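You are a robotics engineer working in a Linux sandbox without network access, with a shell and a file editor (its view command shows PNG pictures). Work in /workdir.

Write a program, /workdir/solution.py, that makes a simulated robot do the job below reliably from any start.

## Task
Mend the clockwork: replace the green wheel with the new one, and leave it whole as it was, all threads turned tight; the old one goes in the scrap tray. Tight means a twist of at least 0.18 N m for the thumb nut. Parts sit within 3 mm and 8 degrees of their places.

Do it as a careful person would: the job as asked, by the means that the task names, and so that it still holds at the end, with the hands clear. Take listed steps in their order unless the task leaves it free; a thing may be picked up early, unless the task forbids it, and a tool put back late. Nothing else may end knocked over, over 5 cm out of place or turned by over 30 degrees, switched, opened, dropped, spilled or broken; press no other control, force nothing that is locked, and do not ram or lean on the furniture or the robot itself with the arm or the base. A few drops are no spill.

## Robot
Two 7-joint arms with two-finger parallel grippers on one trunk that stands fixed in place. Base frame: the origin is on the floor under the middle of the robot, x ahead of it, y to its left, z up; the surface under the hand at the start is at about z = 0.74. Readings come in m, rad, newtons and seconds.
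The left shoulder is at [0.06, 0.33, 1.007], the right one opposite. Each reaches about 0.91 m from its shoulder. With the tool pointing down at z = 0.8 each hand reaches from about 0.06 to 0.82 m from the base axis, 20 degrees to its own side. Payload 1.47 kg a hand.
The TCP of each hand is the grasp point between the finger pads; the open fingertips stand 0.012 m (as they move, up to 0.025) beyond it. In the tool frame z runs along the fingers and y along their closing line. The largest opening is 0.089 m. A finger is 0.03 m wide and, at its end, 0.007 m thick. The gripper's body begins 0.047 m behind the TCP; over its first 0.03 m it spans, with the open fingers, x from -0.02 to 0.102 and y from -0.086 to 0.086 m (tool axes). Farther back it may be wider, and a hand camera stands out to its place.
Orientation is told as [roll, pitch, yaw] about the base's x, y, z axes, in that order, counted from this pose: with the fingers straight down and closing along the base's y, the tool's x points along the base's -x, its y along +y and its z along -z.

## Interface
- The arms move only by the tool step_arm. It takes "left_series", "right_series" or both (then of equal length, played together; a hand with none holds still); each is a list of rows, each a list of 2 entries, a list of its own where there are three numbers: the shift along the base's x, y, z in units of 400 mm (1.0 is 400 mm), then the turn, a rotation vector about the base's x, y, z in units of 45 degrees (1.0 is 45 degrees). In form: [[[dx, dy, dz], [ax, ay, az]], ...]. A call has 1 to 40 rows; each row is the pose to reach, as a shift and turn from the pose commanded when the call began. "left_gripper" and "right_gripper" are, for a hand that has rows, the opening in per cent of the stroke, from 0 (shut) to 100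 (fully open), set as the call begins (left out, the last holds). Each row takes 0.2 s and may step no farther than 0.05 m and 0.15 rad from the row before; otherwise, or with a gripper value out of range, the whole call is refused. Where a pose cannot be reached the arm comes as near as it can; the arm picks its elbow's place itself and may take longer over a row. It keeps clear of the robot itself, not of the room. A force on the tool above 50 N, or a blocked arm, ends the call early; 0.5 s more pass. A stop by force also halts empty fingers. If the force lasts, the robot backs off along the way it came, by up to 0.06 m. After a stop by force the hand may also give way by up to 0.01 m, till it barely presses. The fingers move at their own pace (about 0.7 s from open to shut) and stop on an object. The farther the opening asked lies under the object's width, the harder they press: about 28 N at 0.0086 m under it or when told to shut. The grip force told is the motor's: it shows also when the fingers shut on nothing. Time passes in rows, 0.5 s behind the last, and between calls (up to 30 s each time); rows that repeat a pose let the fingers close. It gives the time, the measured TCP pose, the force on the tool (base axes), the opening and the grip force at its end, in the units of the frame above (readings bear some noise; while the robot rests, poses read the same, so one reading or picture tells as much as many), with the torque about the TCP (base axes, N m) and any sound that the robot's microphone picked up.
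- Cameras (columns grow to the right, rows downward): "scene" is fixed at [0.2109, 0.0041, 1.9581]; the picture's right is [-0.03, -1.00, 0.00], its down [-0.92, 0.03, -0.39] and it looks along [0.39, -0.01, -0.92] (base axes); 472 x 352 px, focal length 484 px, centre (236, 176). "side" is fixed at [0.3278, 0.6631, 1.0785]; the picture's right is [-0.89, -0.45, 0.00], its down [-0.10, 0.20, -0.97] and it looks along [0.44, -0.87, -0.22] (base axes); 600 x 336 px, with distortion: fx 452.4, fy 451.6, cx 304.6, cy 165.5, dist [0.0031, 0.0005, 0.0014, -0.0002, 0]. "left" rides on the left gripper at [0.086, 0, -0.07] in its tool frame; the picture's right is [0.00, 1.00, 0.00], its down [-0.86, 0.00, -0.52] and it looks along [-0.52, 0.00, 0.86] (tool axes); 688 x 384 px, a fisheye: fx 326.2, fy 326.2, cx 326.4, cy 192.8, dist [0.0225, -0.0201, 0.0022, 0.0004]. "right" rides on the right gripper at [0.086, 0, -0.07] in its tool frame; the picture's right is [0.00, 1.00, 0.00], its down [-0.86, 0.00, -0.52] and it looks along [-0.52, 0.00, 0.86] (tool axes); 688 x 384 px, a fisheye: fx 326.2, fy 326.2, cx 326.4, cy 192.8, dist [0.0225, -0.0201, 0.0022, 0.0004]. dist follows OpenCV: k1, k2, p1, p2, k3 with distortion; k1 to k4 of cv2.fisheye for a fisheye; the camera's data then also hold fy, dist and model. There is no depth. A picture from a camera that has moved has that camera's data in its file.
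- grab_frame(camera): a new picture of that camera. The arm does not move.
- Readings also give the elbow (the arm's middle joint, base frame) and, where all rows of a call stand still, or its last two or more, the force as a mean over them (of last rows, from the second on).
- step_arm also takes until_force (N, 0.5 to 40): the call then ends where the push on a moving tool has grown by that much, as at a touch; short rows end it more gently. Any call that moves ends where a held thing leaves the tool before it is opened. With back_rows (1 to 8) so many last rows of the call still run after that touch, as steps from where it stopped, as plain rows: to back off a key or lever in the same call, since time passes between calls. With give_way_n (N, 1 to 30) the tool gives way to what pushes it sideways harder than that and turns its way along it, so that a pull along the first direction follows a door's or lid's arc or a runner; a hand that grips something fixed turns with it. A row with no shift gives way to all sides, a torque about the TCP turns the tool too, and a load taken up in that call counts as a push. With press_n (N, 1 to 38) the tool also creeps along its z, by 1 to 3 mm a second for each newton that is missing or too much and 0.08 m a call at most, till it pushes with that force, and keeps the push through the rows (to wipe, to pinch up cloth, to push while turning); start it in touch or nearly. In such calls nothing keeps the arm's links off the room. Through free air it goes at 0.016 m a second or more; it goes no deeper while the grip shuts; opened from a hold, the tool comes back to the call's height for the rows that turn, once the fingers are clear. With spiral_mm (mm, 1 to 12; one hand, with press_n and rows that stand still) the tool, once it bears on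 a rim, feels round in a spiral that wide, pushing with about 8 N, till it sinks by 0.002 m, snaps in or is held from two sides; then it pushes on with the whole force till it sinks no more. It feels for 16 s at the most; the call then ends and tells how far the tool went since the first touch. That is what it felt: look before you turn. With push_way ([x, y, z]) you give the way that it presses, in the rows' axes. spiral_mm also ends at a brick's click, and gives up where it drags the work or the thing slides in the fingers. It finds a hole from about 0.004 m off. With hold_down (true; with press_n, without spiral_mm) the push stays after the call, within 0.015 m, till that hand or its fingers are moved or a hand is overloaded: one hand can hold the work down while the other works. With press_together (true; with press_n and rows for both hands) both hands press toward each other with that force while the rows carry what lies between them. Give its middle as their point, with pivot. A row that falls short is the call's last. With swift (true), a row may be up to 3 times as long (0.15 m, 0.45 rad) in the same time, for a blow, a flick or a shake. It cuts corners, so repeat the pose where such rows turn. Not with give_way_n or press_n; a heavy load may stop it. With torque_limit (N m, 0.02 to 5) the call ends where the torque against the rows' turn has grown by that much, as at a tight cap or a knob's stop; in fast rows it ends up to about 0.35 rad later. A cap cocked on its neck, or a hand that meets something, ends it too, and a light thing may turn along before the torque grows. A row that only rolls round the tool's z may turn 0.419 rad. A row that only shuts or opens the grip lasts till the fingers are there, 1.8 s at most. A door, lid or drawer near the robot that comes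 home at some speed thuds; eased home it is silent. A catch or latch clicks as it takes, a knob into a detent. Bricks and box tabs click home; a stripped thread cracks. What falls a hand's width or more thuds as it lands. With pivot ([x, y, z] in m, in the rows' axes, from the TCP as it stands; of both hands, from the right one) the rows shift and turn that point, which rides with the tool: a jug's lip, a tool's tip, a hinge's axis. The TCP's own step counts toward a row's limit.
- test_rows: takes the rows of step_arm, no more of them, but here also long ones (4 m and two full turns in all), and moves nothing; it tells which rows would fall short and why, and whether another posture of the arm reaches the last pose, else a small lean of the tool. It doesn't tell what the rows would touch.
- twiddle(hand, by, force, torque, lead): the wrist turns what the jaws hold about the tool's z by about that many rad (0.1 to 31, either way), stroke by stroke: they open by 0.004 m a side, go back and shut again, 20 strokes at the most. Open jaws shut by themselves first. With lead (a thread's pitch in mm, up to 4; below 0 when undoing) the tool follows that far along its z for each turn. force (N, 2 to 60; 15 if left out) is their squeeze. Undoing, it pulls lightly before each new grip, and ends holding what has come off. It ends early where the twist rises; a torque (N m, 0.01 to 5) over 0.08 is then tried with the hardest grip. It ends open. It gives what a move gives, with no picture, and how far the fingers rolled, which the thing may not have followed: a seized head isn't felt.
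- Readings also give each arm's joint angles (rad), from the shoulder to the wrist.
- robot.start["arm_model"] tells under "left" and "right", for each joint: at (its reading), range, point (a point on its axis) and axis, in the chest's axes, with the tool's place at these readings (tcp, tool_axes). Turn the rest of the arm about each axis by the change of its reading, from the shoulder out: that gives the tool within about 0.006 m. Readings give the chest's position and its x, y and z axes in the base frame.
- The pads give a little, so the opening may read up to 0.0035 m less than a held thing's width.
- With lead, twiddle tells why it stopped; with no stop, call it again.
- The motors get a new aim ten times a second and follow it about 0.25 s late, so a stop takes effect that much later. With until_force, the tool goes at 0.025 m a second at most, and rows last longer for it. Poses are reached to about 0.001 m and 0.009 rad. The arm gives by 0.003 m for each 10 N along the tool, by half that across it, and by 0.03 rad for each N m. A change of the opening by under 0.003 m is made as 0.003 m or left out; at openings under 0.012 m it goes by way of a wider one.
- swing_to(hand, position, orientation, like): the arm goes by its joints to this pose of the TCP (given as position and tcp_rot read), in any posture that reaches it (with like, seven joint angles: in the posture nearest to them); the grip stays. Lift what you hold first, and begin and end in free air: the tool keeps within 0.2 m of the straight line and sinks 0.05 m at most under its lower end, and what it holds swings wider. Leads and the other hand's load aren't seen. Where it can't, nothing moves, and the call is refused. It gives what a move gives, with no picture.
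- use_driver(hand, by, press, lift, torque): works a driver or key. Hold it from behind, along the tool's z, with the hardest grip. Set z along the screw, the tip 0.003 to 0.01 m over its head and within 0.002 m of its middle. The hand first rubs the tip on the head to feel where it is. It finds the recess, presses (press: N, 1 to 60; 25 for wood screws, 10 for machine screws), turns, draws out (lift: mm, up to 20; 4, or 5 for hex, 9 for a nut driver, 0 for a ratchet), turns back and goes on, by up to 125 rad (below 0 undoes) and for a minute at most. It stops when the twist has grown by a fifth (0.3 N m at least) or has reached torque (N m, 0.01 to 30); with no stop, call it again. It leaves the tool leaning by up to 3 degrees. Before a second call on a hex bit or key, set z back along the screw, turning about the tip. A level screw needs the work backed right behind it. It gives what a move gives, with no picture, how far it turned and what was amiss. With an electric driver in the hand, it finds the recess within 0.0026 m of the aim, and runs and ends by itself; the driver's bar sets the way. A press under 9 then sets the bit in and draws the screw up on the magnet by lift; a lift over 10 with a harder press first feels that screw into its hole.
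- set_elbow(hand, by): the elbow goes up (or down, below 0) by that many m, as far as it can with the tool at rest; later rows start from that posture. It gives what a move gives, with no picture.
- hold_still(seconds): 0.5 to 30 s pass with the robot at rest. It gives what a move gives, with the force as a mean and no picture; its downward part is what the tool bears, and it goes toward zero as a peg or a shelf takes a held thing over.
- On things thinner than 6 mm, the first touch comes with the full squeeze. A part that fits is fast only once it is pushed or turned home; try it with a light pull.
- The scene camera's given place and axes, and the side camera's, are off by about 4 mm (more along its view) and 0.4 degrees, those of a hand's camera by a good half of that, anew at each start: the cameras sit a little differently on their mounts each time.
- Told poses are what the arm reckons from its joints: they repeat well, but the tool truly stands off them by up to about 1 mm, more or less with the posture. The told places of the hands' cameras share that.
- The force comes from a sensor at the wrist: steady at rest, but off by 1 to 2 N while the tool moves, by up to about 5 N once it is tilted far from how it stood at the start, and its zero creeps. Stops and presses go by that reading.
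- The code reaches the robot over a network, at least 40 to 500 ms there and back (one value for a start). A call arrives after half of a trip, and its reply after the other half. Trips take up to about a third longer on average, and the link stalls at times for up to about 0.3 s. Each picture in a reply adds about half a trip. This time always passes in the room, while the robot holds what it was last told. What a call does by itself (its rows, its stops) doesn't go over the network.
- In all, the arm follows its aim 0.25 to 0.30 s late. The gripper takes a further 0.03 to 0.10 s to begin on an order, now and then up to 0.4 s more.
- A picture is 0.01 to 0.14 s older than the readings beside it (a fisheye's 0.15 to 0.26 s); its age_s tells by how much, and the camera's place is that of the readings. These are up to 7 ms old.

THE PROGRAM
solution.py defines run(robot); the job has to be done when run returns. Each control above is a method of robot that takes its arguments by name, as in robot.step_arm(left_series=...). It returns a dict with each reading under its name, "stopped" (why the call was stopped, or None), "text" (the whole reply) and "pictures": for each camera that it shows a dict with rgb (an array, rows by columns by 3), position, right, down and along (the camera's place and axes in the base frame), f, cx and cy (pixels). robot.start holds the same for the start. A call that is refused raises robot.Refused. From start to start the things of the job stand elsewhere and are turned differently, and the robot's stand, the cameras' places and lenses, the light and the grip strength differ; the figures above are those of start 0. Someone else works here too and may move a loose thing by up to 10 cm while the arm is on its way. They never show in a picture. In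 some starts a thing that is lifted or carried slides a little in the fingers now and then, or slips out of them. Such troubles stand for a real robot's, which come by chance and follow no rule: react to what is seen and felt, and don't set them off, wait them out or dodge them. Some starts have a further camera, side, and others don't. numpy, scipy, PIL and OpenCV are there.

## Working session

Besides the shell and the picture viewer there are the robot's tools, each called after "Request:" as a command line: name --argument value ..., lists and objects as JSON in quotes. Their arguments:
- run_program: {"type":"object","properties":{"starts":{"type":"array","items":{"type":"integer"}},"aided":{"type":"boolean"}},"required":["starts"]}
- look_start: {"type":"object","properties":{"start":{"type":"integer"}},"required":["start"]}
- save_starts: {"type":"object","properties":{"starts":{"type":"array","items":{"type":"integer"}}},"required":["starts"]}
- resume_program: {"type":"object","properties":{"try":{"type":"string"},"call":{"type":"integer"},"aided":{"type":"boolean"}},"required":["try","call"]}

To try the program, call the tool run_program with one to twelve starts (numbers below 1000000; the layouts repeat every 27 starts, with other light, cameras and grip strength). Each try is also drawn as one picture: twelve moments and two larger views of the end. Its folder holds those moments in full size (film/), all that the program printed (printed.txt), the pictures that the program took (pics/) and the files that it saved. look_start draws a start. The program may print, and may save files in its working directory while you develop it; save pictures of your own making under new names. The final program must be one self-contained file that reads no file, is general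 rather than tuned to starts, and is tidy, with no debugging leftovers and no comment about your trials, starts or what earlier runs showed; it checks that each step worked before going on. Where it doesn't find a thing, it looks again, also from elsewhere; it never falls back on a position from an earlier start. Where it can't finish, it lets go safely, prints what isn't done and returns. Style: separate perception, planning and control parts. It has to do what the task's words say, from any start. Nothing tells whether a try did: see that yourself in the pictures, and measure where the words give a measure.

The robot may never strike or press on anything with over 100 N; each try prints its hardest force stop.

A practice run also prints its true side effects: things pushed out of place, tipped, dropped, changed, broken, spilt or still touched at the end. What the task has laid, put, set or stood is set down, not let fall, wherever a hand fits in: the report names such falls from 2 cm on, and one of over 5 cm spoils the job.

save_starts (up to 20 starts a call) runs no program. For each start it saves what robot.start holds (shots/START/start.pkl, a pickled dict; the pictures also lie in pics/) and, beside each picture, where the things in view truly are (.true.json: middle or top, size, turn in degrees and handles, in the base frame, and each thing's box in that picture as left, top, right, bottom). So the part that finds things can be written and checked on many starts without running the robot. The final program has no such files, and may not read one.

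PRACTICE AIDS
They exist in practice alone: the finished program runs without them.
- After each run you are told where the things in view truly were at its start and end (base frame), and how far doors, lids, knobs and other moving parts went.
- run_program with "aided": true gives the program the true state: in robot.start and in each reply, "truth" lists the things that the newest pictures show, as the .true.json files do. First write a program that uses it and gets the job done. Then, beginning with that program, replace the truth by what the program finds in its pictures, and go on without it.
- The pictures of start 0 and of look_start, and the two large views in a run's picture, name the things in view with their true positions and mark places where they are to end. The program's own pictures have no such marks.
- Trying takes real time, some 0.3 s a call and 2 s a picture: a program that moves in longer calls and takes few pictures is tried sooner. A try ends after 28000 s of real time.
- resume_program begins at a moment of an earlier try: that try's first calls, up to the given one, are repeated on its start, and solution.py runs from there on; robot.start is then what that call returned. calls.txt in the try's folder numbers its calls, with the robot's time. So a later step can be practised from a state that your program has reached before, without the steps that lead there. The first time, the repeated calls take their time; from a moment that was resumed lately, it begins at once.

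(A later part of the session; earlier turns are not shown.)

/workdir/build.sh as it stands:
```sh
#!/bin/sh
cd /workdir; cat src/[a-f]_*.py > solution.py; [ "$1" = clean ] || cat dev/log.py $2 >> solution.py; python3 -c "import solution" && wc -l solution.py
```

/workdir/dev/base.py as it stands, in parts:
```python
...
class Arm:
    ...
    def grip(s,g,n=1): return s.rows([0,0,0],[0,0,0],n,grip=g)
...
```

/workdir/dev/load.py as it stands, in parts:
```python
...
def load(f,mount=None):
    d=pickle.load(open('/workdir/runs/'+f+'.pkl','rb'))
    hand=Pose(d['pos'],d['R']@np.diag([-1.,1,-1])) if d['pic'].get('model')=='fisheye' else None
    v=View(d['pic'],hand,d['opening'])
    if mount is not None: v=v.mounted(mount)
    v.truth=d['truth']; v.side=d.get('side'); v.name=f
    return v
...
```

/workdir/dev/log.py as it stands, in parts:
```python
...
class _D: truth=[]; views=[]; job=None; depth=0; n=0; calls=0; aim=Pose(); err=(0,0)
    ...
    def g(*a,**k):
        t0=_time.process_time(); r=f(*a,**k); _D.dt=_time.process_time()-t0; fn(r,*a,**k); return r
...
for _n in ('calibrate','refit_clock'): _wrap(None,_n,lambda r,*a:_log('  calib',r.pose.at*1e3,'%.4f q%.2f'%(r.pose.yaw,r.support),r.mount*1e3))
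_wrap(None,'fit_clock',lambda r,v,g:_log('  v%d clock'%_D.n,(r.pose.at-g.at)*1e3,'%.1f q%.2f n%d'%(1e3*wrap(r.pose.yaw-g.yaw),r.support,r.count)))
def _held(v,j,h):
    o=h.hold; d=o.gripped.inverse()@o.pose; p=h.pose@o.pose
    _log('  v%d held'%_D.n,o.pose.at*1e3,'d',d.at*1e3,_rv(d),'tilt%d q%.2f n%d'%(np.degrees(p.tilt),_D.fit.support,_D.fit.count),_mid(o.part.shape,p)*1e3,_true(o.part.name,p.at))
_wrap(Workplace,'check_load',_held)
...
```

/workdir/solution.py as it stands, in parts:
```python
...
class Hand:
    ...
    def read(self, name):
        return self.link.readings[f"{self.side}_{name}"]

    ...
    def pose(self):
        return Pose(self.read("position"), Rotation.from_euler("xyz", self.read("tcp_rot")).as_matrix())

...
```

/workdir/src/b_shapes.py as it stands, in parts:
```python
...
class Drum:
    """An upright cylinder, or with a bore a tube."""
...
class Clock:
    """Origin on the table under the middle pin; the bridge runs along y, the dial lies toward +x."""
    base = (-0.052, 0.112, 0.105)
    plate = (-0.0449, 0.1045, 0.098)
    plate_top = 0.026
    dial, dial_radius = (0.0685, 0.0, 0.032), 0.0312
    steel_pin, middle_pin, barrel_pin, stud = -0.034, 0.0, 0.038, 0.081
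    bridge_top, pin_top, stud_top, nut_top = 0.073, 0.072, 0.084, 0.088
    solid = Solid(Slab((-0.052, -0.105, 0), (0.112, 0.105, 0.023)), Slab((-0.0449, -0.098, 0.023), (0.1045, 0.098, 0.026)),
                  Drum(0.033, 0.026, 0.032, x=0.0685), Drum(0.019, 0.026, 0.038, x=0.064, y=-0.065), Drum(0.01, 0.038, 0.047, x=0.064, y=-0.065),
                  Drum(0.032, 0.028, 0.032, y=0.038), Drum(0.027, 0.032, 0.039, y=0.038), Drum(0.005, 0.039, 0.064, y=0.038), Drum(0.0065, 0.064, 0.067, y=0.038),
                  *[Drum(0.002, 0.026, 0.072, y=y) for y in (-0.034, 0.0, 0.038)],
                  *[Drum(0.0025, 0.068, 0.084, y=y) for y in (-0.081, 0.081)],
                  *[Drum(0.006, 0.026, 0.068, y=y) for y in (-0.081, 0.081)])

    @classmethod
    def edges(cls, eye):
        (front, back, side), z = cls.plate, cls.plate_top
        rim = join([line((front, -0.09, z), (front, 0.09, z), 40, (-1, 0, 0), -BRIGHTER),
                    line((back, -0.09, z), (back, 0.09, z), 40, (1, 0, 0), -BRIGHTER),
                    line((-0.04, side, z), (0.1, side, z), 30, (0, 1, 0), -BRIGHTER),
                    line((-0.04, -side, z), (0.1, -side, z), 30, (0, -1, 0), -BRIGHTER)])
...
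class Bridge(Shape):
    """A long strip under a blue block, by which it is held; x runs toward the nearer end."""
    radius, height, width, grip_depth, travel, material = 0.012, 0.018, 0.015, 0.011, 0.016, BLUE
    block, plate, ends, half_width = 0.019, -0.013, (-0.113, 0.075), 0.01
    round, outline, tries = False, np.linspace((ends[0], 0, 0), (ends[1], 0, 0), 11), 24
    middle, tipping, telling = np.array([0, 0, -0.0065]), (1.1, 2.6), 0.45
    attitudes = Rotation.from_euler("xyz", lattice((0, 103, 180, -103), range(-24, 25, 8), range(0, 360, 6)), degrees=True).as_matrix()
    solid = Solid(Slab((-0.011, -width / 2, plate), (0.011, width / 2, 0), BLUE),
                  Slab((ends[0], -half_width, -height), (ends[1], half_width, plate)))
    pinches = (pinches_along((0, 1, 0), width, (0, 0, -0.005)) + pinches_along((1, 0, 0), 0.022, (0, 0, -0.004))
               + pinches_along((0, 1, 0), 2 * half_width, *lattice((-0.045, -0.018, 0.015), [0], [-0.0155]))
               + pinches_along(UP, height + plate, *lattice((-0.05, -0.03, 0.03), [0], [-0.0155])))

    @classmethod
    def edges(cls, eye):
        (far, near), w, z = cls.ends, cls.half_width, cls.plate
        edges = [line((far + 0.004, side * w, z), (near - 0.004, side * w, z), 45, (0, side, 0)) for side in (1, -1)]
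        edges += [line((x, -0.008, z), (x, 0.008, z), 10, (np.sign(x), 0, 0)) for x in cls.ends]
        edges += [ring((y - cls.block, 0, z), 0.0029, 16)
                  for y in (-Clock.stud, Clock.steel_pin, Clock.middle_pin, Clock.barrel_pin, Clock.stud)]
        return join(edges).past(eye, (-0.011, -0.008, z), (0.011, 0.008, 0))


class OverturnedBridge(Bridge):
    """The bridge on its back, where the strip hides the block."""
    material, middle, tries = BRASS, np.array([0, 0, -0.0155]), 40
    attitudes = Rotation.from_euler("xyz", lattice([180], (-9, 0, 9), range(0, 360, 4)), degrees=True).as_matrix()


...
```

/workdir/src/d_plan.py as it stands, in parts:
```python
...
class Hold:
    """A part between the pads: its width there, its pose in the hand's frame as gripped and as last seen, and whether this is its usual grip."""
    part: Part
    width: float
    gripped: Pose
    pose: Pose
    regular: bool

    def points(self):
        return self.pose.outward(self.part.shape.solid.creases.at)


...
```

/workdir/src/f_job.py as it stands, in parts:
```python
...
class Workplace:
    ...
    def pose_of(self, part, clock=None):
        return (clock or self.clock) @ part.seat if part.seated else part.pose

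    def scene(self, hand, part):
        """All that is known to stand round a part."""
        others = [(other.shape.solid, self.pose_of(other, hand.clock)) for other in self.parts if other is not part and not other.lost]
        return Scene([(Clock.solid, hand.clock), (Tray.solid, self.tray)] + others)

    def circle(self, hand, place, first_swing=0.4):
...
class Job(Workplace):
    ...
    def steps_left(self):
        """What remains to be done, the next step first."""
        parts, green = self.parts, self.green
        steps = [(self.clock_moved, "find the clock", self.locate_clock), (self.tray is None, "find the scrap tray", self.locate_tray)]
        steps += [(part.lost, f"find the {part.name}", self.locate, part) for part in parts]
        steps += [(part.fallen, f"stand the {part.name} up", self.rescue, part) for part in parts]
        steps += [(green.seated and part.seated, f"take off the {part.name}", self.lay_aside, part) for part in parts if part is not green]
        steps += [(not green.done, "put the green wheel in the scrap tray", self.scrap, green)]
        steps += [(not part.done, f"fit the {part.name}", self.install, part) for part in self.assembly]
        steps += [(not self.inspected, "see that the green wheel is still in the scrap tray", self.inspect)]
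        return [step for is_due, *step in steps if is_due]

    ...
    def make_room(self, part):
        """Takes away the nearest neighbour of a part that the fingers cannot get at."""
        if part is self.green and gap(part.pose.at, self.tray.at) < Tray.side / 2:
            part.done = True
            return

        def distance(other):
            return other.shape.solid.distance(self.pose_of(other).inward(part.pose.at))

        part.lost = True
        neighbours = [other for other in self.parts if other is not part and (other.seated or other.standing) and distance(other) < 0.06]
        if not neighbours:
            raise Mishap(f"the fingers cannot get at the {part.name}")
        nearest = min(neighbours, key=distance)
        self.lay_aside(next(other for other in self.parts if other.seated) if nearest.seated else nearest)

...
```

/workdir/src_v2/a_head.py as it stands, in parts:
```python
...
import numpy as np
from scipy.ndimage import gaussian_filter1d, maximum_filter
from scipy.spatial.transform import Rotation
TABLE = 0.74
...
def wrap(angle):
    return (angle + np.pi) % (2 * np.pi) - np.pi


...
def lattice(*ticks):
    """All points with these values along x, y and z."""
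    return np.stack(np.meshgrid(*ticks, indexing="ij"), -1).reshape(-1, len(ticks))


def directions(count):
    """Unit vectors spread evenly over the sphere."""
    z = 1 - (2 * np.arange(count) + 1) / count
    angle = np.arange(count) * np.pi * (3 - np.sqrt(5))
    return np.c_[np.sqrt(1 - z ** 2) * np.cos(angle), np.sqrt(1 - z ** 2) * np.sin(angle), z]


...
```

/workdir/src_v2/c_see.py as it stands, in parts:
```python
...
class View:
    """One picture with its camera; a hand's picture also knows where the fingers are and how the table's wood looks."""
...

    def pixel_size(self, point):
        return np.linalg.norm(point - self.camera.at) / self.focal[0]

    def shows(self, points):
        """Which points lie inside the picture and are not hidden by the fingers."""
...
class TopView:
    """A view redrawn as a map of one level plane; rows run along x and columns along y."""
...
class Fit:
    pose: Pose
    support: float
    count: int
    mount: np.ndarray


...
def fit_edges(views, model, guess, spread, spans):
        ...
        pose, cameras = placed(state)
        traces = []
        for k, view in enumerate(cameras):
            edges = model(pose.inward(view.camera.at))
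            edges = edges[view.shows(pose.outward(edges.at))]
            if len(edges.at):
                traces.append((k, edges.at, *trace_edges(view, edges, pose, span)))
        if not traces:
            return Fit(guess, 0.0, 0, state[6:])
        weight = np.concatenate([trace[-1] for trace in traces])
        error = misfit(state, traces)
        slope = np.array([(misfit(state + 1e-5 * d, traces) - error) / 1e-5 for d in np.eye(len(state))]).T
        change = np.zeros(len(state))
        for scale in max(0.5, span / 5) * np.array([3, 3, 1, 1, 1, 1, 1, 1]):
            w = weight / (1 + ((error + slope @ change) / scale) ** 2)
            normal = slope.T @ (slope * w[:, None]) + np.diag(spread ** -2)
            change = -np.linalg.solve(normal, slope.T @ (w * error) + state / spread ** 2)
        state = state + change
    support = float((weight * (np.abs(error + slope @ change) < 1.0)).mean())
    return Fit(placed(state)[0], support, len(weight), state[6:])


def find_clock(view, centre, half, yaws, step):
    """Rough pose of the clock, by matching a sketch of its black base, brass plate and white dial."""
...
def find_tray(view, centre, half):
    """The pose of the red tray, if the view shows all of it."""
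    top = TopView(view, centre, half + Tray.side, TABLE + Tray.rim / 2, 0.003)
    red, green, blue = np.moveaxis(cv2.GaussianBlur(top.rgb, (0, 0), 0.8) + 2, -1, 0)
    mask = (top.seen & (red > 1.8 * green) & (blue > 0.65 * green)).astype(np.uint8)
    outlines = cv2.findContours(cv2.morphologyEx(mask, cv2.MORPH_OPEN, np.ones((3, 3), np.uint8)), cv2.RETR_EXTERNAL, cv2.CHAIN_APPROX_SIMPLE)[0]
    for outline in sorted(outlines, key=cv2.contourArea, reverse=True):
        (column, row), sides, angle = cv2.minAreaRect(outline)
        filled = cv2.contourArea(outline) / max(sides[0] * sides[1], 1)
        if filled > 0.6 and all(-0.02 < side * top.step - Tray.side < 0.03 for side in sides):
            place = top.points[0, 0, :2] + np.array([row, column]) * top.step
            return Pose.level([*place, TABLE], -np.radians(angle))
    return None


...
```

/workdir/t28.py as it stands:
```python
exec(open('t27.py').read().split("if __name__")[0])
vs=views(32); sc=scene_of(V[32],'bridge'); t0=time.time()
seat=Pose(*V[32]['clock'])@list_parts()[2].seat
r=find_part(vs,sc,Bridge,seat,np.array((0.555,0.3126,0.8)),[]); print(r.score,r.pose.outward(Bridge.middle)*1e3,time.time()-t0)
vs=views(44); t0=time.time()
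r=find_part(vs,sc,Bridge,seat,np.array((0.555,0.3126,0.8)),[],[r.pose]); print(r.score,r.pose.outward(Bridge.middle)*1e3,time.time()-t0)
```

```bash
cd /workdir && python3 - <<'E'
def sub(f,a,b):
    s=open(f).read(); assert s.count(a)==1,(f,a,s.count(a)); open(f,'w').write(s.replace(a,b))
sub('src/a_head.py',"import gaussian_filter1d, maximum_filter","import gaussian_filter1d")
sub('src/c_see.py','''    def pixel_size(self, point):
        return np.linalg.norm(point - self.camera.at) / self.focal[0]

''','')
sub('src/c_see.py',"    count: int\n","")
sub('src/c_see.py',"Fit(guess, 0.0, 0, state[6:])","Fit(guess, 0.0, state[6:])")
sub('src/c_see.py',"support, len(weight), state[6:])","support, state[6:])")
sub('src/c_see.py','''    outlines = cv2.findContours(cv2.morphologyEx(mask, cv2.MORPH_OPEN, np.ones((3, 3), np.uint8)), cv2.RETR_EXTERNAL, cv2.CHAIN_APPROX_SIMPLE)[0]
''','''    mask = cv2.morphologyEx(mask, cv2.MORPH_OPEN, np.ones((3, 3), np.uint8))
    outlines = cv2.findContours(mask, cv2.RETR_EXTERNAL, cv2.CHAIN_APPROX_SIMPLE)[0]
''')
sub('src/b_shapes.py','''                  Drum(0.033, 0.026, 0.032, x=0.0685), Drum(0.019, 0.026, 0.038, x=0.064, y=-0.065), Drum(0.01, 0.038, 0.047, x=0.064, y=-0.065),
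                  Drum(0.032, 0.028, 0.032, y=0.038), Drum(0.027, 0.032, 0.039, y=0.038), Drum(0.005, 0.039, 0.064, y=0.038), Drum(0.0065, 0.064, 0.067, y=0.038),
''','''                  Drum(0.033, 0.026, 0.032, x=0.0685),
                  Drum(0.019, 0.026, 0.038, x=0.064, y=-0.065), Drum(0.01, 0.038, 0.047, x=0.064, y=-0.065),
                  Drum(0.032, 0.028, 0.032, y=0.038), Drum(0.027, 0.032, 0.039, y=0.038),
                  Drum(0.005, 0.039, 0.064, y=0.038), Drum(0.0065, 0.064, 0.067, y=0.038),
''')
sub('src/b_shapes.py','''    attitudes = Rotation.from_euler("xyz", lattice((0, 103, 180, -103), range(-24, 25, 8), range(0, 360, 6)), degrees=True).as_matrix()
''','''    attitudes = turns_in_degrees((0, 103, 180, -103), range(-24, 25, 8), range(0, 360, 6))
''')
sub('src/b_shapes.py','''Rotation.from_euler("xyz", lattice([180], (-9, 0, 9), range(0, 360, 4)), degrees=True).as_matrix()''','''turns_in_degrees([180], (-9, 0, 9), range(0, 360, 4))''')
sub('src/a_head.py','''def directions(count):''','''def turns_in_degrees(rolls, pitches, yaws):
    return Rotation.from_euler("xyz", lattice(rolls, pitches, yaws), degrees=True).as_matrix()


def directions(count):''')
sub('src/d_plan.py','''    """A part between the pads: its width there, its pose in the hand's frame as gripped and as last seen, and whether this is its usual grip."""
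''','''    """A part between the pads, and its width there.

    gripped, pose: its pose in the hand's frame as gripped and as last seen. regular: in its usual grip.
    """
''')
sub('src/f_job.py','''        others = [(other.shape.solid, self.pose_of(other, hand.clock)) for other in self.parts if other is not part and not other.lost]
''','''        others = [(other.shape.solid, self.pose_of(other, hand.clock))
                  for other in self.parts if other is not part and not other.lost]
''')
sub('src/f_job.py','''        steps = [(self.clock_moved, "find the clock", self.locate_clock), (self.tray is None, "find the scrap tray", self.locate_tray)]
''','''        steps = [(self.clock_moved, "find the clock", self.locate_clock),
                 (self.tray is None, "find the scrap tray", self.locate_tray)]
''')
sub('src/f_job.py','''self.lay_aside, part) for part in parts if part is not green]
''','''self.lay_aside, part)
                  for part in parts if part is not green]
''')
sub('src/f_job.py','''        neighbours = [other for other in self.parts if other is not part and (other.seated or other.standing) and distance(other) < 0.06]
''','''        neighbours = [other for other in self.parts
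                      if other is not part and (other.seated or other.standing) and distance(other) < 0.06]
''')
s=open('dev/log.py').read()
s=s.replace("'%.1f q%.2f n%d'%(1e3*wrap(r.pose.yaw-g.yaw),r.support,r.count)","'%.1f q%.2f'%(1e3*wrap(r.pose.yaw-g.yaw),r.support)").replace("'tilt%d q%.2f n%d'%(np.degrees(p.tilt),_D.fit.support,_D.fit.count)","'tilt%d q%.2f'%(np.degrees(p.tilt),_D.fit.support)")
open('dev/log.py','w').write(s)
E
./build.sh clean; python3 dev/unused.py; python3 t28.py; rm -rf src_v3; cp -r src src_v3; md5sum solution.py
```

```text
1799 solution.py
never read: []
unused in flanks 231 {'eye'}
unused in edges 379 {'eye'}
long lines []
['        print(f"Not done: {left}." if left else "The clockwork is mended.")', '            print(f"Could not {label} yet: {mishap}.")']
0.6204432819877187 [555.03 313.   752.17] 35.476728439331055
0.6020052720379749 [554.84 312.89 752.38] 0.7487797737121582
f8a78e13d1f8dae3e8b39b7bd35eb017  solution.py
```

Request:
run_program --starts '[999,1000,1001,1002,1003,1004,1005,1006,1007,1008,1009,1010]' --aided false

```text
start 999: the program ran to its end; ended at 962 s after 504 calls; force stops 0; side effects: none; picture: runs/021_start999/film.png
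truly, at the start (base frame, m): spring barrel middle [0.655, 0.093, 0.786], turned -90.0 degrees; new wheel middle [0.556, 0.083, 0.76], turned -67.0 degrees; steel wheel middle [0.655, 0.021, 0.786], turned -90.0 degrees; clock bridge middle [0.655, 0.055, 0.817], turned -90.0 degrees; thumb nut middle [0.655, 0.136, 0.82], turned -90.0 degrees; thumb nut middle [0.655, -0.026, 0.82], turned -90.0 degrees; green wheel middle [0.655, 0.055, 0.786], turned -90.0 degrees; scrap tray inside top [0.71, -0.17, 0.744], turned -90.0 degrees; yellow plug middle [0.519, 0.472, 0.747], turned 180.0 degrees; wheel stand middle [0.67, 0.265, 0.756], turned -90.0 degrees; blue plug middle [0.574, 0.467, 0.747], turned 180.0 degrees; green plug middle [0.469, 0.517, 0.747], turned 180.0 degrees; red plug middle [0.624, 0.527, 0.747], turned 180.0 degrees; clock frame middle [0.685, 0.055, 0.782], turned -90.0 degrees; scrap tray middle [0.71, -0.17, 0.751], turned -90.0 degrees
truly, at the end (base frame, m): spring barrel middle [0.655, 0.093, 0.786], turned -90.0 degrees; new wheel middle [0.655, 0.055, 0.786], turned -67.0 degrees; steel wheel middle [0.655, 0.021, 0.786], turned -90.0 degrees; clock bridge middle [0.655, 0.054, 0.817], turned -90.0 degrees; thumb nut middle [0.655, 0.136, 0.82], turned 25.0 degrees; thumb nut middle [0.655, -0.026, 0.82], turned 93.0 degrees; green wheel middle [0.71, -0.174, 0.764], turned -90.0 degrees; scrap tray inside top [0.71, -0.17, 0.744], turned -90.0 degrees; green plug middle [0.469, 0.517, 0.747], turned 180.0 degrees; yellow plug middle [0.519, 0.472, 0.747], turned 180.0 degrees; blue plug middle [0.574, 0.467, 0.747], turned 180.0 degrees; red plug middle [0.624, 0.527, 0.747], turned 180.0 degrees; wheel stand middle [0.67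, 0.265, 0.756], turned -90.0 degrees
The clockwork is mended.

start 1000: the program ran to its end; ended at 1093 s after 602 calls; force stops 0; side effects: none; picture: runs/021_start1000/film.png
truly, at the start (base frame, m): spring barrel middle [0.655, 0.093, 0.786], turned -90.0 degrees; new wheel middle [0.668, 0.347, 0.76], turned -36.0 degrees; steel wheel middle [0.655, 0.021, 0.786], turned -90.0 degrees; clock bridge middle [0.655, 0.055, 0.817], turned -90.0 degrees; thumb nut middle [0.655, 0.136, 0.82], turned -90.0 degrees; thumb nut middle [0.655, -0.026, 0.82], turned -90.0 degrees; green wheel middle [0.655, 0.055, 0.786], turned -90.0 degrees; scrap tray inside top [0.71, -0.17, 0.744], turned -90.0 degrees; wheel stand middle [0.67, 0.265, 0.756], turned -90.0 degrees; clock frame middle [0.685, 0.055, 0.782], turned -90.0 degrees; yellow plug middle [0.519, 0.472, 0.747], turned -180.0 degrees; blue plug middle [0.574, 0.467, 0.747], turned -180.0 degrees; scrap tray middle [0.71, -0.17, 0.751], turned -90.0 degrees; green plug middle [0.469, 0.517, 0.747], turned -180.0 degrees; red plug middle [0.624, 0.527, 0.747], turned -180.0 degrees
truly, at the end (base frame, m): spring barrel middle [0.655, 0.093, 0.786], turned -90.0 degrees; new wheel middle [0.655, 0.055, 0.786], turned -35.0 degrees; steel wheel middle [0.655, 0.021, 0.786], turned -88.0 degrees; clock bridge middle [0.655, 0.055, 0.817], turned -90.0 degrees; thumb nut middle [0.655, 0.136, 0.82], turned 50.0 degrees; thumb nut middle [0.654, -0.026, 0.82], turned 91.0 degrees; green wheel middle [0.71, -0.174, 0.764], turned -89.0 degrees; scrap tray inside top [0.71, -0.17, 0.744], turned -90.0 degrees; green plug middle [0.469, 0.517, 0.747], turned -180.0 degrees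; yellow plug middle [0.519, 0.472, 0.747], turned -180.0 degrees; blue plug middle [0.574, 0.467, 0.747], turned -180.0 degrees; red plug middle [0.624, 0.527, 0.747], turned -180.0 degrees; wheel stand middle [0.67, 0.265, 0.756], turned -90.0 degrees
Could not take off the bridge yet: the bridge slipped.
Could not fit the bridge yet: the fingers did not close on the bridge.
Could not fit the bridge yet: the bridge slipped.
The clockwork is mended.

start 1001: the program ran to its end; ended at 1071 s after 653 calls; force stops 0; side effects: none; picture: runs/021_start1001/film.png
truly, at the start (base frame, m): spring barrel middle [0.605, 0.043, 0.786], turned -90.0 degrees; new wheel middle [0.604, 0.189, 0.772], turned -71.0 degrees; steel wheel middle [0.605, -0.029, 0.786], turned -90.0 degrees; clock bridge middle [0.605, 0.005, 0.817], turned -90.0 degrees; thumb nut middle [0.605, 0.086, 0.82], turned -90.0 degrees; thumb nut middle [0.605, -0.076, 0.82], turned -90.0 degrees; green wheel middle [0.605, 0.005, 0.786], turned -90.0 degrees; scrap tray inside top [0.66, -0.22, 0.744], turned -90.0 degrees; scrap tray middle [0.66, -0.22, 0.751], turned -90.0 degrees; wheel stand middle [0.608, 0.188, 0.756], turned -105.0 degrees; clock frame middle [0.635, 0.005, 0.782], turned -90.0 degrees; yellow plug middle [0.469, 0.422, 0.747], turned -180.0 degrees; blue plug middle [0.524, 0.417, 0.747], turned -180.0 degrees; green plug middle [0.419, 0.467, 0.747], turned -180.0 degrees
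truly, at the end (base frame, m): spring barrel middle [0.605, 0.043, 0.786], turned -90.0 degrees; new wheel middle [0.605, 0.005, 0.786], turned -69.0 degrees; steel wheel middle [0.605, -0.029, 0.786], turned -81.0 degrees; clock bridge middle [0.605, 0.005, 0.817], turned -90.0 degrees; thumb nut middle [0.605, 0.086, 0.82], turned 95.0 degrees; thumb nut middle [0.604, -0.076, 0.82], turned -170.0 degrees; green wheel middle [0.661, -0.223, 0.764], turned -90.0 degrees; scrap tray inside top [0.66, -0.22, 0.744], turned -90.0 degrees; green plug middle [0.419, 0.467, 0.747], turned -180.0 degrees; yellow plug middle [0.469, 0.422, 0.747], turned -180.0 degrees; blue plug middle [0.524, 0.417, 0.747], turned -180.0 degrees; red plug middle [0.574, 0.477, 0.747], turned -180.0 degrees; wheel stand middle [0.608, 0.188, 0.756], turned -105.0 degrees; scrap tray middle [0.66, -0.22, 0.751], turned -90.0 degrees
Could not take off the steel wheel yet: the steel wheel slipped.
Could not fit the left thumb nut yet: the left thumb nut slipped.
Could not fit the right thumb nut yet: the right thumb nut slipped.
The clockwork is mended.

start 1002: the program ran to its end; ended at 873 s after 507 calls; force stops 0; side effects: none; picture: runs/021_start1002/film.png
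truly, at the start (base frame, m): spring barrel middle [0.555, -0.007, 0.786], turned -90.0 degrees; new wheel middle [0.433, 0.088, 0.76], turned -150.0 degrees; steel wheel middle [0.555, -0.079, 0.786], turned -90.0 degrees; clock bridge middle [0.555, -0.045, 0.817], turned -90.0 degrees; thumb nut middle [0.555, 0.036, 0.82], turned -90.0 degrees; thumb nut middle [0.555, -0.126, 0.82], turned -90.0 degrees; green wheel middle [0.555, -0.045, 0.786], turned -90.0 degrees; scrap tray inside top [0.61, -0.27, 0.744], turned -90.0 degrees; wheel stand middle [0.548, 0.128, 0.756], turned -96.0 degrees; scrap tray middle [0.61, -0.27, 0.751], turned -90.0 degrees; clock frame middle [0.585, -0.045, 0.782], turned -90.0 degrees; yellow plug middle [0.419, 0.372, 0.747], turned 180.0 degrees; blue plug middle [0.474, 0.367, 0.747], turned 180.0 degrees; green plug middle [0.369, 0.417, 0.747], turned 180.0 degrees
truly, at the end (base frame, m): spring barrel middle [0.555, -0.007, 0.786], turned -90.0 degrees; new wheel middle [0.555, -0.045, 0.786], turned -152.0 degrees; steel wheel middle [0.555, -0.079, 0.786], turned -95.0 degrees; clock bridge middle [0.555, -0.046, 0.817], turned -90.0 degrees; thumb nut middle [0.555, 0.036, 0.82], turned 58.0 degrees; thumb nut middle [0.555, -0.126, 0.82], turned 102.0 degrees; green wheel middle [0.611, -0.272, 0.764], turned -90.0 degrees; scrap tray inside top [0.61, -0.27, 0.744], turned -90.0 degrees; green plug middle [0.369, 0.417, 0.747], turned 180.0 degrees; yellow plug middle [0.419, 0.372, 0.747], turned 180.0 degrees; blue plug middle [0.474, 0.367, 0.747], turned 180.0 degrees; red plug middle [0.524, 0.427, 0.747], turned 180.0 degrees; scrap tray middle [0.61, -0.27, 0.751], turned -90.0 degrees; wheel stand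 middle [0.548, 0.128, 0.756], turned -96.0 degrees
The clockwork is mended.

start 1003: the program ran to its end; ended at 1103 s after 552 calls; force stops 0; side effects: none; picture: runs/021_start1003/film.png
truly, at the start (base frame, m): spring barrel middle [0.605, 0.193, 0.786], turned -90.0 degrees; new wheel middle [0.513, 0.321, 0.76], turned 109.0 degrees; steel wheel middle [0.605, 0.121, 0.786], turned -90.0 degrees; clock bridge middle [0.605, 0.155, 0.817], turned -90.0 degrees; thumb nut middle [0.605, 0.236, 0.82], turned -90.0 degrees; thumb nut middle [0.605, 0.074, 0.82], turned -90.0 degrees; green wheel middle [0.605, 0.155, 0.786], turned -90.0 degrees; scrap tray inside top [0.66, -0.07, 0.744], turned -90.0 degrees; wheel stand middle [0.577, 0.411, 0.756], turned -57.0 degrees; yellow plug middle [0.469, 0.572, 0.747], turned 180.0 degrees; clock frame middle [0.635, 0.155, 0.782], turned -90.0 degrees; scrap tray middle [0.66, -0.07, 0.751], turned -90.0 degrees; blue plug middle [0.524, 0.567, 0.747], turned 180.0 degrees
truly, at the end (base frame, m): spring barrel middle [0.605, 0.193, 0.786], turned -90.0 degrees; new wheel middle [0.605, 0.155, 0.786], turned 110.0 degrees; steel wheel middle [0.605, 0.121, 0.786], turned -91.0 degrees; clock bridge middle [0.605, 0.155, 0.817], turned -90.0 degrees; thumb nut middle [0.605, 0.236, 0.82], turned 38.0 degrees; thumb nut middle [0.605, 0.074, 0.82], turned 46.0 degrees; green wheel middle [0.659, -0.075, 0.764], turned -90.0 degrees; scrap tray inside top [0.66, -0.07, 0.744], turned -90.0 degrees; wheel stand middle [0.577, 0.411, 0.756], turned -57.0 degrees; yellow plug middle [0.469, 0.572, 0.747], turned 180.0 degrees; green plug middle [0.419, 0.617, 0.747], turned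 180.0 degrees; blue plug middle [0.524, 0.567, 0.747], turned 180.0 degrees; clock frame middle [0.635, 0.155, 0.782], turned -90.0 degrees; red plug middle [0.574, 0.627, 0.747], turned 180.0 degrees
The clockwork is mended.

start 1004: the program ran to its end; ended at 1559 s after 738 calls; force stops 0; side effects: none; picture: runs/021_start1004/film.png
truly, at the start (base frame, m): spring barrel middle [0.655, 0.093, 0.786], turned -90.0 degrees; new wheel middle [0.609, 0.212, 0.772], turned 90.0 degrees; steel wheel middle [0.655, 0.021, 0.786], turned -90.0 degrees; clock bridge middle [0.655, 0.055, 0.817], turned -90.0 degrees; thumb nut middle [0.655, 0.136, 0.82], turned -90.0 degrees; thumb nut middle [0.655, -0.026, 0.82], turned -90.0 degrees; green wheel middle [0.655, 0.055, 0.786], turned -90.0 degrees; scrap tray inside top [0.71, -0.17, 0.744], turned -90.0 degrees; wheel stand middle [0.638, 0.252, 0.756], turned -69.0 degrees; clock frame middle [0.685, 0.055, 0.782], turned -90.0 degrees; scrap tray middle [0.71, -0.17, 0.751], turned -90.0 degrees; yellow plug middle [0.519, 0.472, 0.747], turned 180.0 degrees; blue plug middle [0.574, 0.467, 0.747], turned 180.0 degrees
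truly, at the end (base frame, m): spring barrel middle [0.655, 0.093, 0.786], turned -90.0 degrees; new wheel middle [0.655, 0.055, 0.786], turned 84.0 degrees; steel wheel middle [0.655, 0.021, 0.786], turned -85.0 degrees; clock bridge middle [0.656, 0.055, 0.817], turned -90.0 degrees; thumb nut middle [0.655, 0.136, 0.82], turned -172.0 degrees; thumb nut middle [0.655, -0.026, 0.82], turned 88.0 degrees; green wheel middle [0.706, -0.171, 0.764], turned -90.0 degrees; scrap tray inside top [0.71, -0.17, 0.744], turned -90.0 degrees; yellow plug middle [0.519, 0.472, 0.747], turned 180.0 degrees; blue plug middle [0.574, 0.467, 0.747], turned 180.0 degrees; wheel stand middle [0.638, 0.252, 0.756], turned -69.0 degrees; red plug middle [0.624, 0.527, 0.747], turned 180.0 degrees
Could not fit the left thumb nut yet: the left thumb nut slipped.
Could not empty the left hand yet: the left thumb nut slipped.
The clockwork is mended.

start 1005: the program ran to its end; ended at 790 s after 514 calls; force stops 0; side effects: none; picture: runs/021_start1005/film.png
truly, at the start (base frame, m): spring barrel middle [0.605, 0.043, 0.786], turned -90.0 degrees; new wheel middle [0.538, 0.217, 0.76], turned 109.0 degrees; steel wheel middle [0.605, -0.029, 0.786], turned -90.0 degrees; clock bridge middle [0.605, 0.005, 0.817], turned -90.0 degrees; thumb nut middle [0.605, 0.086, 0.82], turned -90.0 degrees; thumb nut middle [0.605, -0.076, 0.82], turned -90.0 degrees; green wheel middle [0.605, 0.005, 0.786], turned -90.0 degrees; scrap tray inside top [0.66, -0.22, 0.744], turned -90.0 degrees; scrap tray middle [0.66, -0.22, 0.751], turned -90.0 degrees; wheel stand middle [0.62, 0.229, 0.756], turned -81.0 degrees; clock frame middle [0.635, 0.005, 0.782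], turned -90.0 degrees; yellow plug middle [0.469, 0.422, 0.747], turned 180.0 degrees; blue plug middle [0.524, 0.417, 0.747], turned 180.0 degrees; green plug middle [0.419, 0.467, 0.747], turned 180.0 degrees
truly, at the end (base frame, m): spring barrel middle [0.605, 0.043, 0.786], turned -90.0 degrees; new wheel middle [0.605, 0.005, 0.786], turned 110.0 degrees; steel wheel middle [0.605, -0.029, 0.786], turned -91.0 degrees; clock bridge middle [0.605, 0.004, 0.817], turned -90.0 degrees; thumb nut middle [0.605, 0.086, 0.82], turned 57.0 degrees; thumb nut middle [0.605, -0.076, 0.82], turned 75.0 degrees; green wheel middle [0.66, -0.222, 0.764], turned -90.0 degrees; scrap tray inside top [0.66, -0.22, 0.744], turned -90.0 degrees; green plug middle [0.419, 0.467, 0.747], turned 180.0 degrees; yellow plug middle [0.469, 0.422, 0.747], turned 180.0 degrees; blue plug middle [0.524, 0.417, 0.747], turned 180.0 degrees; red plug middle [0.574, 0.477, 0.747], turned 180.0 degrees; wheel stand middle [0.62, 0.229, 0.756], turned -81.0 degrees; scrap tray middle [0.66, -0.22, 0.751], turned -90.0 degrees
The clockwork is mended.

start 1006: the program ran to its end; ended at 1250 s after 798 calls; force stops 0; side effects: none; picture: runs/021_start1006/film.png
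truly, at the start (base frame, m): spring barrel middle [0.605, 0.193, 0.786], turned -90.0 degrees; new wheel middle [0.7, 0.308, 0.76], turned -171.0 degrees; steel wheel middle [0.605, 0.121, 0.786], turned -90.0 degrees; clock bridge middle [0.605, 0.155, 0.817], turned -90.0 degrees; thumb nut middle [0.605, 0.236, 0.82], turned -90.0 degrees; thumb nut middle [0.605, 0.074, 0.82], turned -90.0 degrees; green wheel middle [0.605, 0.155, 0.786], turned -90.0 degrees; scrap tray inside top [0.66, -0.07, 0.744], turned -90.0 degrees; clock frame middle [0.635, 0.155, 0.782], turned -90.0 degrees; wheel stand middle [0.645, 0.367, 0.756], turned -99.0 degrees; scrap tray middle [0.66, -0.07, 0.751], turned -90.0 degrees
truly, at the end (base frame, m): spring barrel middle [0.605, 0.193, 0.786], turned -90.0 degrees; new wheel middle [0.605, 0.155, 0.786], turned -118.0 degrees; steel wheel middle [0.605, 0.121, 0.786], turned -72.0 degrees; clock bridge middle [0.605, 0.155, 0.817], turned -90.0 degrees; thumb nut middle [0.605, 0.236, 0.82], turned 30.0 degrees; thumb nut middle [0.605, 0.074, 0.82], turned 39.0 degrees; green wheel middle [0.661, -0.074, 0.764], turned -90.0 degrees; scrap tray inside top [0.66, -0.07, 0.744], turned -90.0 degrees; yellow plug middle [0.469, 0.572, 0.747], turned -180.0 degrees; blue plug middle [0.524, 0.567, 0.747], turned -180.0 degrees; wheel stand middle [0.645, 0.367, 0.756], turned -99.0 degrees; clock frame middle [0.635, 0.155, 0.782], turned -90.0 degrees; red plug middle [0.574, 0.627, 0.747], turned -180.0 degrees
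Could not fit the new wheel yet: the fingers did not close on the new wheel.
Could not fit the left thumb nut yet: the left thumb nut does not go over its pin.
The clockwork is mended.

start 1007: the program ran to its end; ended at 1249 s after 765 calls; force stops 0; side effects: none; picture: runs/021_start1007/film.png
truly, at the start (base frame, m): spring barrel middle [0.705, 0.193, 0.786], turned -90.0 degrees; new wheel middle [0.605, 0.073, 0.76], turned -14.0 degrees; steel wheel middle [0.705, 0.121, 0.786], turned -90.0 degrees; clock bridge middle [0.705, 0.155, 0.817], turned -90.0 degrees; thumb nut middle [0.705, 0.236, 0.82], turned -90.0 degrees; thumb nut middle [0.705, 0.074, 0.82], turned -90.0 degrees; green wheel middle [0.705, 0.155, 0.786], turned -90.0 degrees; scrap tray inside top [0.76, -0.07, 0.744], turned -90.0 degrees; wheel stand middle [0.72, 0.365, 0.756], turned -90.0 degrees; yellow plug middle [0.569, 0.572, 0.747], turned -180.0 degrees; blue plug middle [0.624, 0.567, 0.747], turned -180.0 degrees; green plug middle [0.519, 0.617, 0.747], turned -180.0 degrees; clock frame middle [0.735, 0.155, 0.782], turned -90.0 degrees; red plug middle [0.674, 0.627, 0.747], turned -180.0 degrees
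truly, at the end (base frame, m): spring barrel middle [0.705, 0.193, 0.786], turned -90.0 degrees; new wheel middle [0.705, 0.155, 0.786], turned -61.0 degrees; steel wheel middle [0.705, 0.121, 0.786], turned -100.0 degrees; clock bridge middle [0.705, 0.155, 0.817], turned -90.0 degrees; thumb nut middle [0.705, 0.236, 0.82], turned 105.0 degrees; thumb nut middle [0.705, 0.074, 0.82], turned 80.0 degrees; green wheel middle [0.752, -0.077, 0.764], turned -85.0 degrees; scrap tray inside top [0.76, -0.07, 0.744], turned -90.0 degrees; yellow plug middle [0.569, 0.572, 0.747], turned -180.0 degrees; green plug middle [0.519, 0.617, 0.747], turned -180.0 degrees; blue plug middle [0.624, 0.567, 0.747], turned -180.0 degrees
Could not take off the steel wheel yet: the steel wheel slipped.
Could not take off the steel wheel yet: the steel wheel slipped.
Could not fit the new wheel yet: the fingers did not close on the new wheel.
The clockwork is mended.

start 1008: the program ran to its end; ended at 788 s after 468 calls; force stops 0; side effects: none; picture: runs/021_start1008/film.png
truly, at the start (base frame, m): spring barrel middle [0.605, 0.093, 0.786], turned -90.0 degrees; new wheel middle [0.562, 0.222, 0.76], turned -3.0 degrees; steel wheel middle [0.605, 0.021, 0.786], turned -90.0 degrees; clock bridge middle [0.605, 0.055, 0.817], turned -90.0 degrees; thumb nut middle [0.605, 0.136, 0.82], turned -90.0 degrees; thumb nut middle [0.605, -0.026, 0.82], turned -90.0 degrees; green wheel middle [0.605, 0.055, 0.786], turned -90.0 degrees; scrap tray inside top [0.66, -0.17, 0.744], turned -90.0 degrees; scrap tray middle [0.66, -0.17, 0.751], turned -90.0 degrees; wheel stand middle [0.626, 0.316, 0.756], turned -53.0 degrees; clock frame middle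 [0.635, 0.055, 0.782], turned -90.0 degrees; yellow plug middle [0.469, 0.472, 0.747], turned 180.0 degrees; blue plug middle [0.524, 0.467, 0.747], turned 180.0 degrees; green plug middle [0.419, 0.517, 0.747], turned 180.0 degrees
truly, at the end (base frame, m): spring barrel middle [0.605, 0.093, 0.786], turned -90.0 degrees; new wheel middle [0.605, 0.055, 0.786], turned 7.0 degrees; steel wheel middle [0.604, 0.021, 0.786], turned -90.0 degrees; clock bridge middle [0.605, 0.055, 0.817], turned -90.0 degrees; thumb nut middle [0.605, 0.136, 0.82], turned 0.0 degrees; thumb nut middle [0.605, -0.026, 0.82], turned 70.0 degrees; green wheel middle [0.66, -0.174, 0.764], turned -90.0 degrees; scrap tray inside top [0.66, -0.17, 0.744], turned -90.0 degrees; yellow plug middle [0.469, 0.472, 0.747], turned 180.0 degrees; green plug middle [0.419, 0.517, 0.747], turned 180.0 degrees; blue plug middle [0.524, 0.467, 0.747], turned 180.0 degrees; wheel stand middle [0.626, 0.316, 0.756], turned -53.0 degrees; red plug middle [0.574, 0.527, 0.747], turned 180.0 degrees; scrap tray middle [0.66, -0.17, 0.751], turned -90.0 degrees
The clockwork is mended.

start 1009: the program ran to its end; ended at 415 s after 320 calls; force stops 0; side effects: none; picture: runs/021_start1009/film.png
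truly, at the start (base frame, m): spring barrel middle [0.655, 0.093, 0.786], turned -90.0 degrees; new wheel middle [0.53, 0.266, 0.76], turned -63.0 degrees; steel wheel middle [0.655, 0.021, 0.786], turned -90.0 degrees; clock bridge middle [0.655, 0.055, 0.817], turned -90.0 degrees; thumb nut middle [0.655, 0.136, 0.82], turned -90.0 degrees; thumb nut middle [0.655, -0.026, 0.82], turned -90.0 degrees; green wheel middle [0.655, 0.055, 0.786], turned -90.0 degrees; scrap tray inside top [0.71, -0.17, 0.744], turned -90.0 degrees; wheel stand middle [0.606, 0.262, 0.756], turned -127.0 degrees; clock frame middle [0.685, 0.055, 0.782], turned -90.0 degrees; yellow plug middle [0.519, 0.472, 0.747], turned 180.0 degrees; scrap tray middle [0.71, -0.17, 0.751], turned -90.0 degrees; blue plug middle [0.574, 0.467, 0.747], turned 180.0 degrees; green plug middle [0.469, 0.517, 0.747], turned 180.0 degrees
truly, at the end (base frame, m): spring barrel middle [0.655, 0.093, 0.786], turned -90.0 degrees; new wheel middle [0.53, 0.266, 0.76], turned -63.0 degrees; steel wheel middle [0.655, 0.021, 0.786], turned -90.0 degrees; clock bridge middle [0.655, 0.055, 0.817], turned -90.0 degrees; thumb nut middle [0.655, 0.136, 0.82], turned -90.0 degrees; thumb nut middle [0.655, -0.026, 0.82], turned -90.0 degrees; green wheel middle [0.655, 0.055, 0.786], turned -90.0 degrees; scrap tray inside top [0.71, -0.17, 0.744], turned -90.0 degrees; green plug middle [0.469, 0.517, 0.747], turned 180.0 degrees; yellow plug middle [0.519, 0.472, 0.747], turned 180.0 degrees; blue plug middle [0.574, 0.467, 0.747], turned 180.0 degrees; wheel stand middle [0.606, 0.262, 0.756], turned -127.0 degrees; red plug middle [0.624, 0.527, 0.747], turned 180.0 degrees
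Could not find the clock yet: the clock's edges do not match.
Could not find the clock yet: the clock's edges do not match.
Could not find the clock yet: the clock's edges do not match.
Could not find the clock yet: the clock's edges do not match.
Could not find the clock yet: the clock's edges do not match.
Could not find the clock yet: the clock's edges do not match.
Could not find the clock yet: the clock's edges do not match.
Could not find the clock yet: the clock's edges do not match.
Could not find the clock yet: the clock's edges do not match.
Could not find the clock yet: the clock's edges do not match.
Could not find the clock yet: the clock's edges do not match.
Could not find the clock yet: the clock's edges do not match.
Could not find the clock yet: the clock's edges do not match.
Could not find the clock yet: the clock's edges do not match.
Could not find the clock yet: the clock's edges do not match.
Could not find the clock yet: the clock's edges do not match.
Not done: find the clock; find the scrap tray; find the new wheel; take off the left thumb nut; take off the right thumb nut; take off the bridge; take off the steel wheel; put the green wheel in the scrap tray; fit the new wheel; fit the steel wheel; fit the bridge; fit the left thumb nut; fit the right thumb nut; see that the green wheel is still in the scrap tray.

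start 1010: the program ran to its end; ended at 13497 s after 3665 calls; force stops 0; side effects: ck nut2 on the floor; tg yellow b was pushed out of place; picture: runs/021_start1010/film.png
truly, at the start (base frame, m): spring barrel middle [0.605, 0.093, 0.786], turned -90.0 degrees; new wheel middle [0.502, 0.131, 0.76], turned 134.0 degrees; steel wheel middle [0.605, 0.021, 0.786], turned -90.0 degrees; clock bridge middle [0.605, 0.055, 0.817], turned -90.0 degrees; thumb nut middle [0.605, 0.136, 0.82], turned -90.0 degrees; thumb nut middle [0.605, -0.026, 0.82], turned -90.0 degrees; green wheel middle [0.605, 0.055, 0.786], turned -90.0 degrees; scrap tray inside top [0.66, -0.17, 0.744], turned -90.0 degrees; scrap tray middle [0.66, -0.17, 0.751], turned -90.0 degrees; wheel stand middle [0.62, 0.265, 0.756], turned -90.0 degrees; clock frame middle [0.635, 0.055, 0.782], turned -90.0 degrees; yellow plug middle [0.469, 0.472, 0.747], turned 180.0 degrees; blue plug middle [0.524, 0.467, 0.747], turned 180.0 degrees; green plug middle [0.419, 0.517, 0.747], turned 180.0 degrees
truly, at the end (base frame, m): spring barrel middle [0.605, 0.093, 0.786], turned -90.0 degrees; new wheel middle [0.441, 0.062, 0.76], turned -156.0 degrees; steel wheel middle [0.605, 0.021, 0.786], turned -90.0 degrees; clock bridge middle [0.605, 0.055, 0.817], turned -90.0 degrees; thumb nut middle [0.506, 0.22, 0.747], turned 10.0 degrees; thumb nut middle [0.539, -0.494, 0.013], turned -55.0 degrees; green wheel middle [0.605, 0.055, 0.786], turned -90.0 degrees; scrap tray inside top [0.66, -0.17, 0.744], turned -90.0 degrees; yellow plug middle [0.466, 0.299, 0.747], turned 47.0 degrees; green plug middle [0.419, 0.517, 0.747], turned 180.0 degrees; blue plug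 middle [0.524, 0.467, 0.747], turned 180.0 degrees; red plug middle [0.574, 0.527, 0.747], turned 180.0 degrees; wheel stand middle [0.62, 0.265, 0.756], turned -90.0 degrees; scrap tray middle [0.66, -0.17, 0.751], turned -90.0 degrees
Could not take off the right thumb nut yet: the right thumb nut slipped.
Could not find the right thumb nut yet: the right thumb nut is not in sight.
Could not find the right thumb nut yet: the right thumb nut is not in sight.
Could not find the right thumb nut yet: the right thumb nut is not in sight.
Could not stand the right thumb nut up yet: the right thumb nut is not where it was.
Could not find the right thumb nut yet: the right thumb nut is not in sight.
Could not find the right thumb nut yet: the right thumb nut is not in sight.
Could not stand the right thumb nut up yet: the right thumb nut is not where it was.
Could not find the right thumb nut yet: the right thumb nut is not in sight.
Could not stand the right thumb nut up yet: the right thumb nut is not where it was.
Could not stand the right thumb nut up yet: the fingers did not close on the right thumb nut.
Could not find the right thumb nut yet: the right thumb nut is not in sight.
Could not stand the right thumb nut up yet: the fingers did not get round the right thumb nut.
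Could not find the right thumb nut yet: the right thumb nut is not in sight.
Could not find the right thumb nut yet: the right thumb nut is not in sight.
Could not stand the right thumb nut up yet: the right thumb nut is not where it was.
Not done: find the right thumb nut; take off the bridge; take off the steel wheel; put the green wheel in the scrap tray; fit the new wheel; fit the steel wheel; fit the bridge; fit the left thumb nut; fit the right thumb nut; see that the green wheel is still in the scrap tray.
```

View /workdir/runs/021_start1009/film.png

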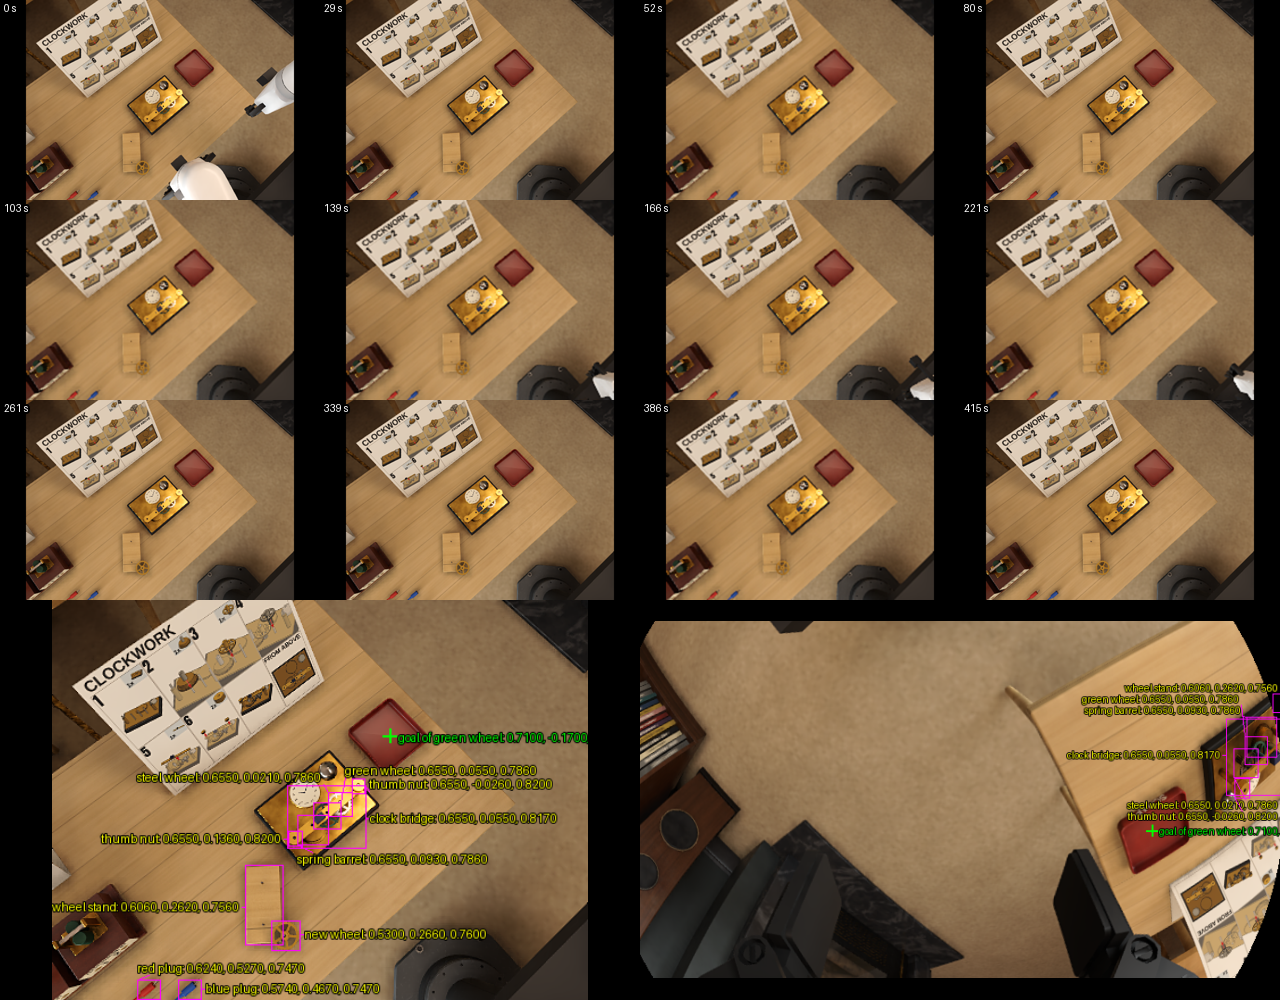

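```bash
cd /workdir; ls runs/021_start1009/pics | head -24; head -30 runs/021_start1009/calls.txt | cut -c1-200; cat runs/021_start1009/pics/00[1-9]_left.json | head -40
```

```text
000_left.json
000_left.png
000_right.json
000_right.png
000_scene.json
000_scene.png
000_side.json
000_side.png
003_scene.json
003_scene.png
005_right.json
005_right.png
009_right.json
009_right.png
012_right.json
012_right.png
016_right.json
016_right.png
027_scene.json
027_scene.png
029_right.json
029_right.png
033_right.json
033_right.png
1 1.3 s swing_to
2 2.9 s swing_to
3 2.9 s grab_frame
4 7.2 s step_arm
5 7.3 s grab_frame
6 8.9 s step_arm
7 10.1 s step_arm
8 10.2 s grab_frame
9 11.7 s step_arm
10 12.9 s step_arm
11 13.0 s grab_frame
12 14.5 s step_arm
13 15.7 s step_arm
14 15.8 s grab_frame
15 17.5 s step_arm
16 20.3 s step_arm
17 24.0 s step_arm
18 24.8 s swing_to
19 26.2 s step_arm
20 27.0 s swing_to
21 27.9 s swing_to
22 28.7 s swing_to
23 28.8 s grab_frame
24 33.0 s step_arm
25 33.1 s grab_frame
26 34.6 s step_arm
27 35.8 s step_arm
28 35.9 s grab_frame
29 37.4 s step_arm
30 38.6 s step_armcat: 'runs/021_start1009/pics/00[1-9]_left.json': No such file or directory
```

```bash
cd /workdir; cat > t29.py <<'E'
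exec(open('/workdir/dev/runv.py').read())
def pic(f):
    p=json.load(open(f[:-4]+'.json')); p['rgb']=np.array(Image.open(f).convert('RGB')); return p
v=View(pic('runs/021_start1009/pics/003_scene.png'))
c=find_clock(v,(0.6,0),0.4,np.radians(np.arange(-180,180,6)),0.004); print(c.at*1e3,np.degrees(c.yaw))
top=TopView(v,(0.6,0),0.55,TABLE+0.026,0.002)
cv2.imwrite('m1.png',np.hstack([cv2.resize(v.rgb[...,::-1],None,fx=551/352,fy=551/352)[:551],top.rgb[::-1,::-1,::-1]]).astype(np.uint8))
E
python3 t29.py; ls shots | wc -l; ls -d runs/*/pics/003_scene.png | wc -l
```

```text
[191.93 -41.71 740.  ] -48.00000000000001
27
65
```

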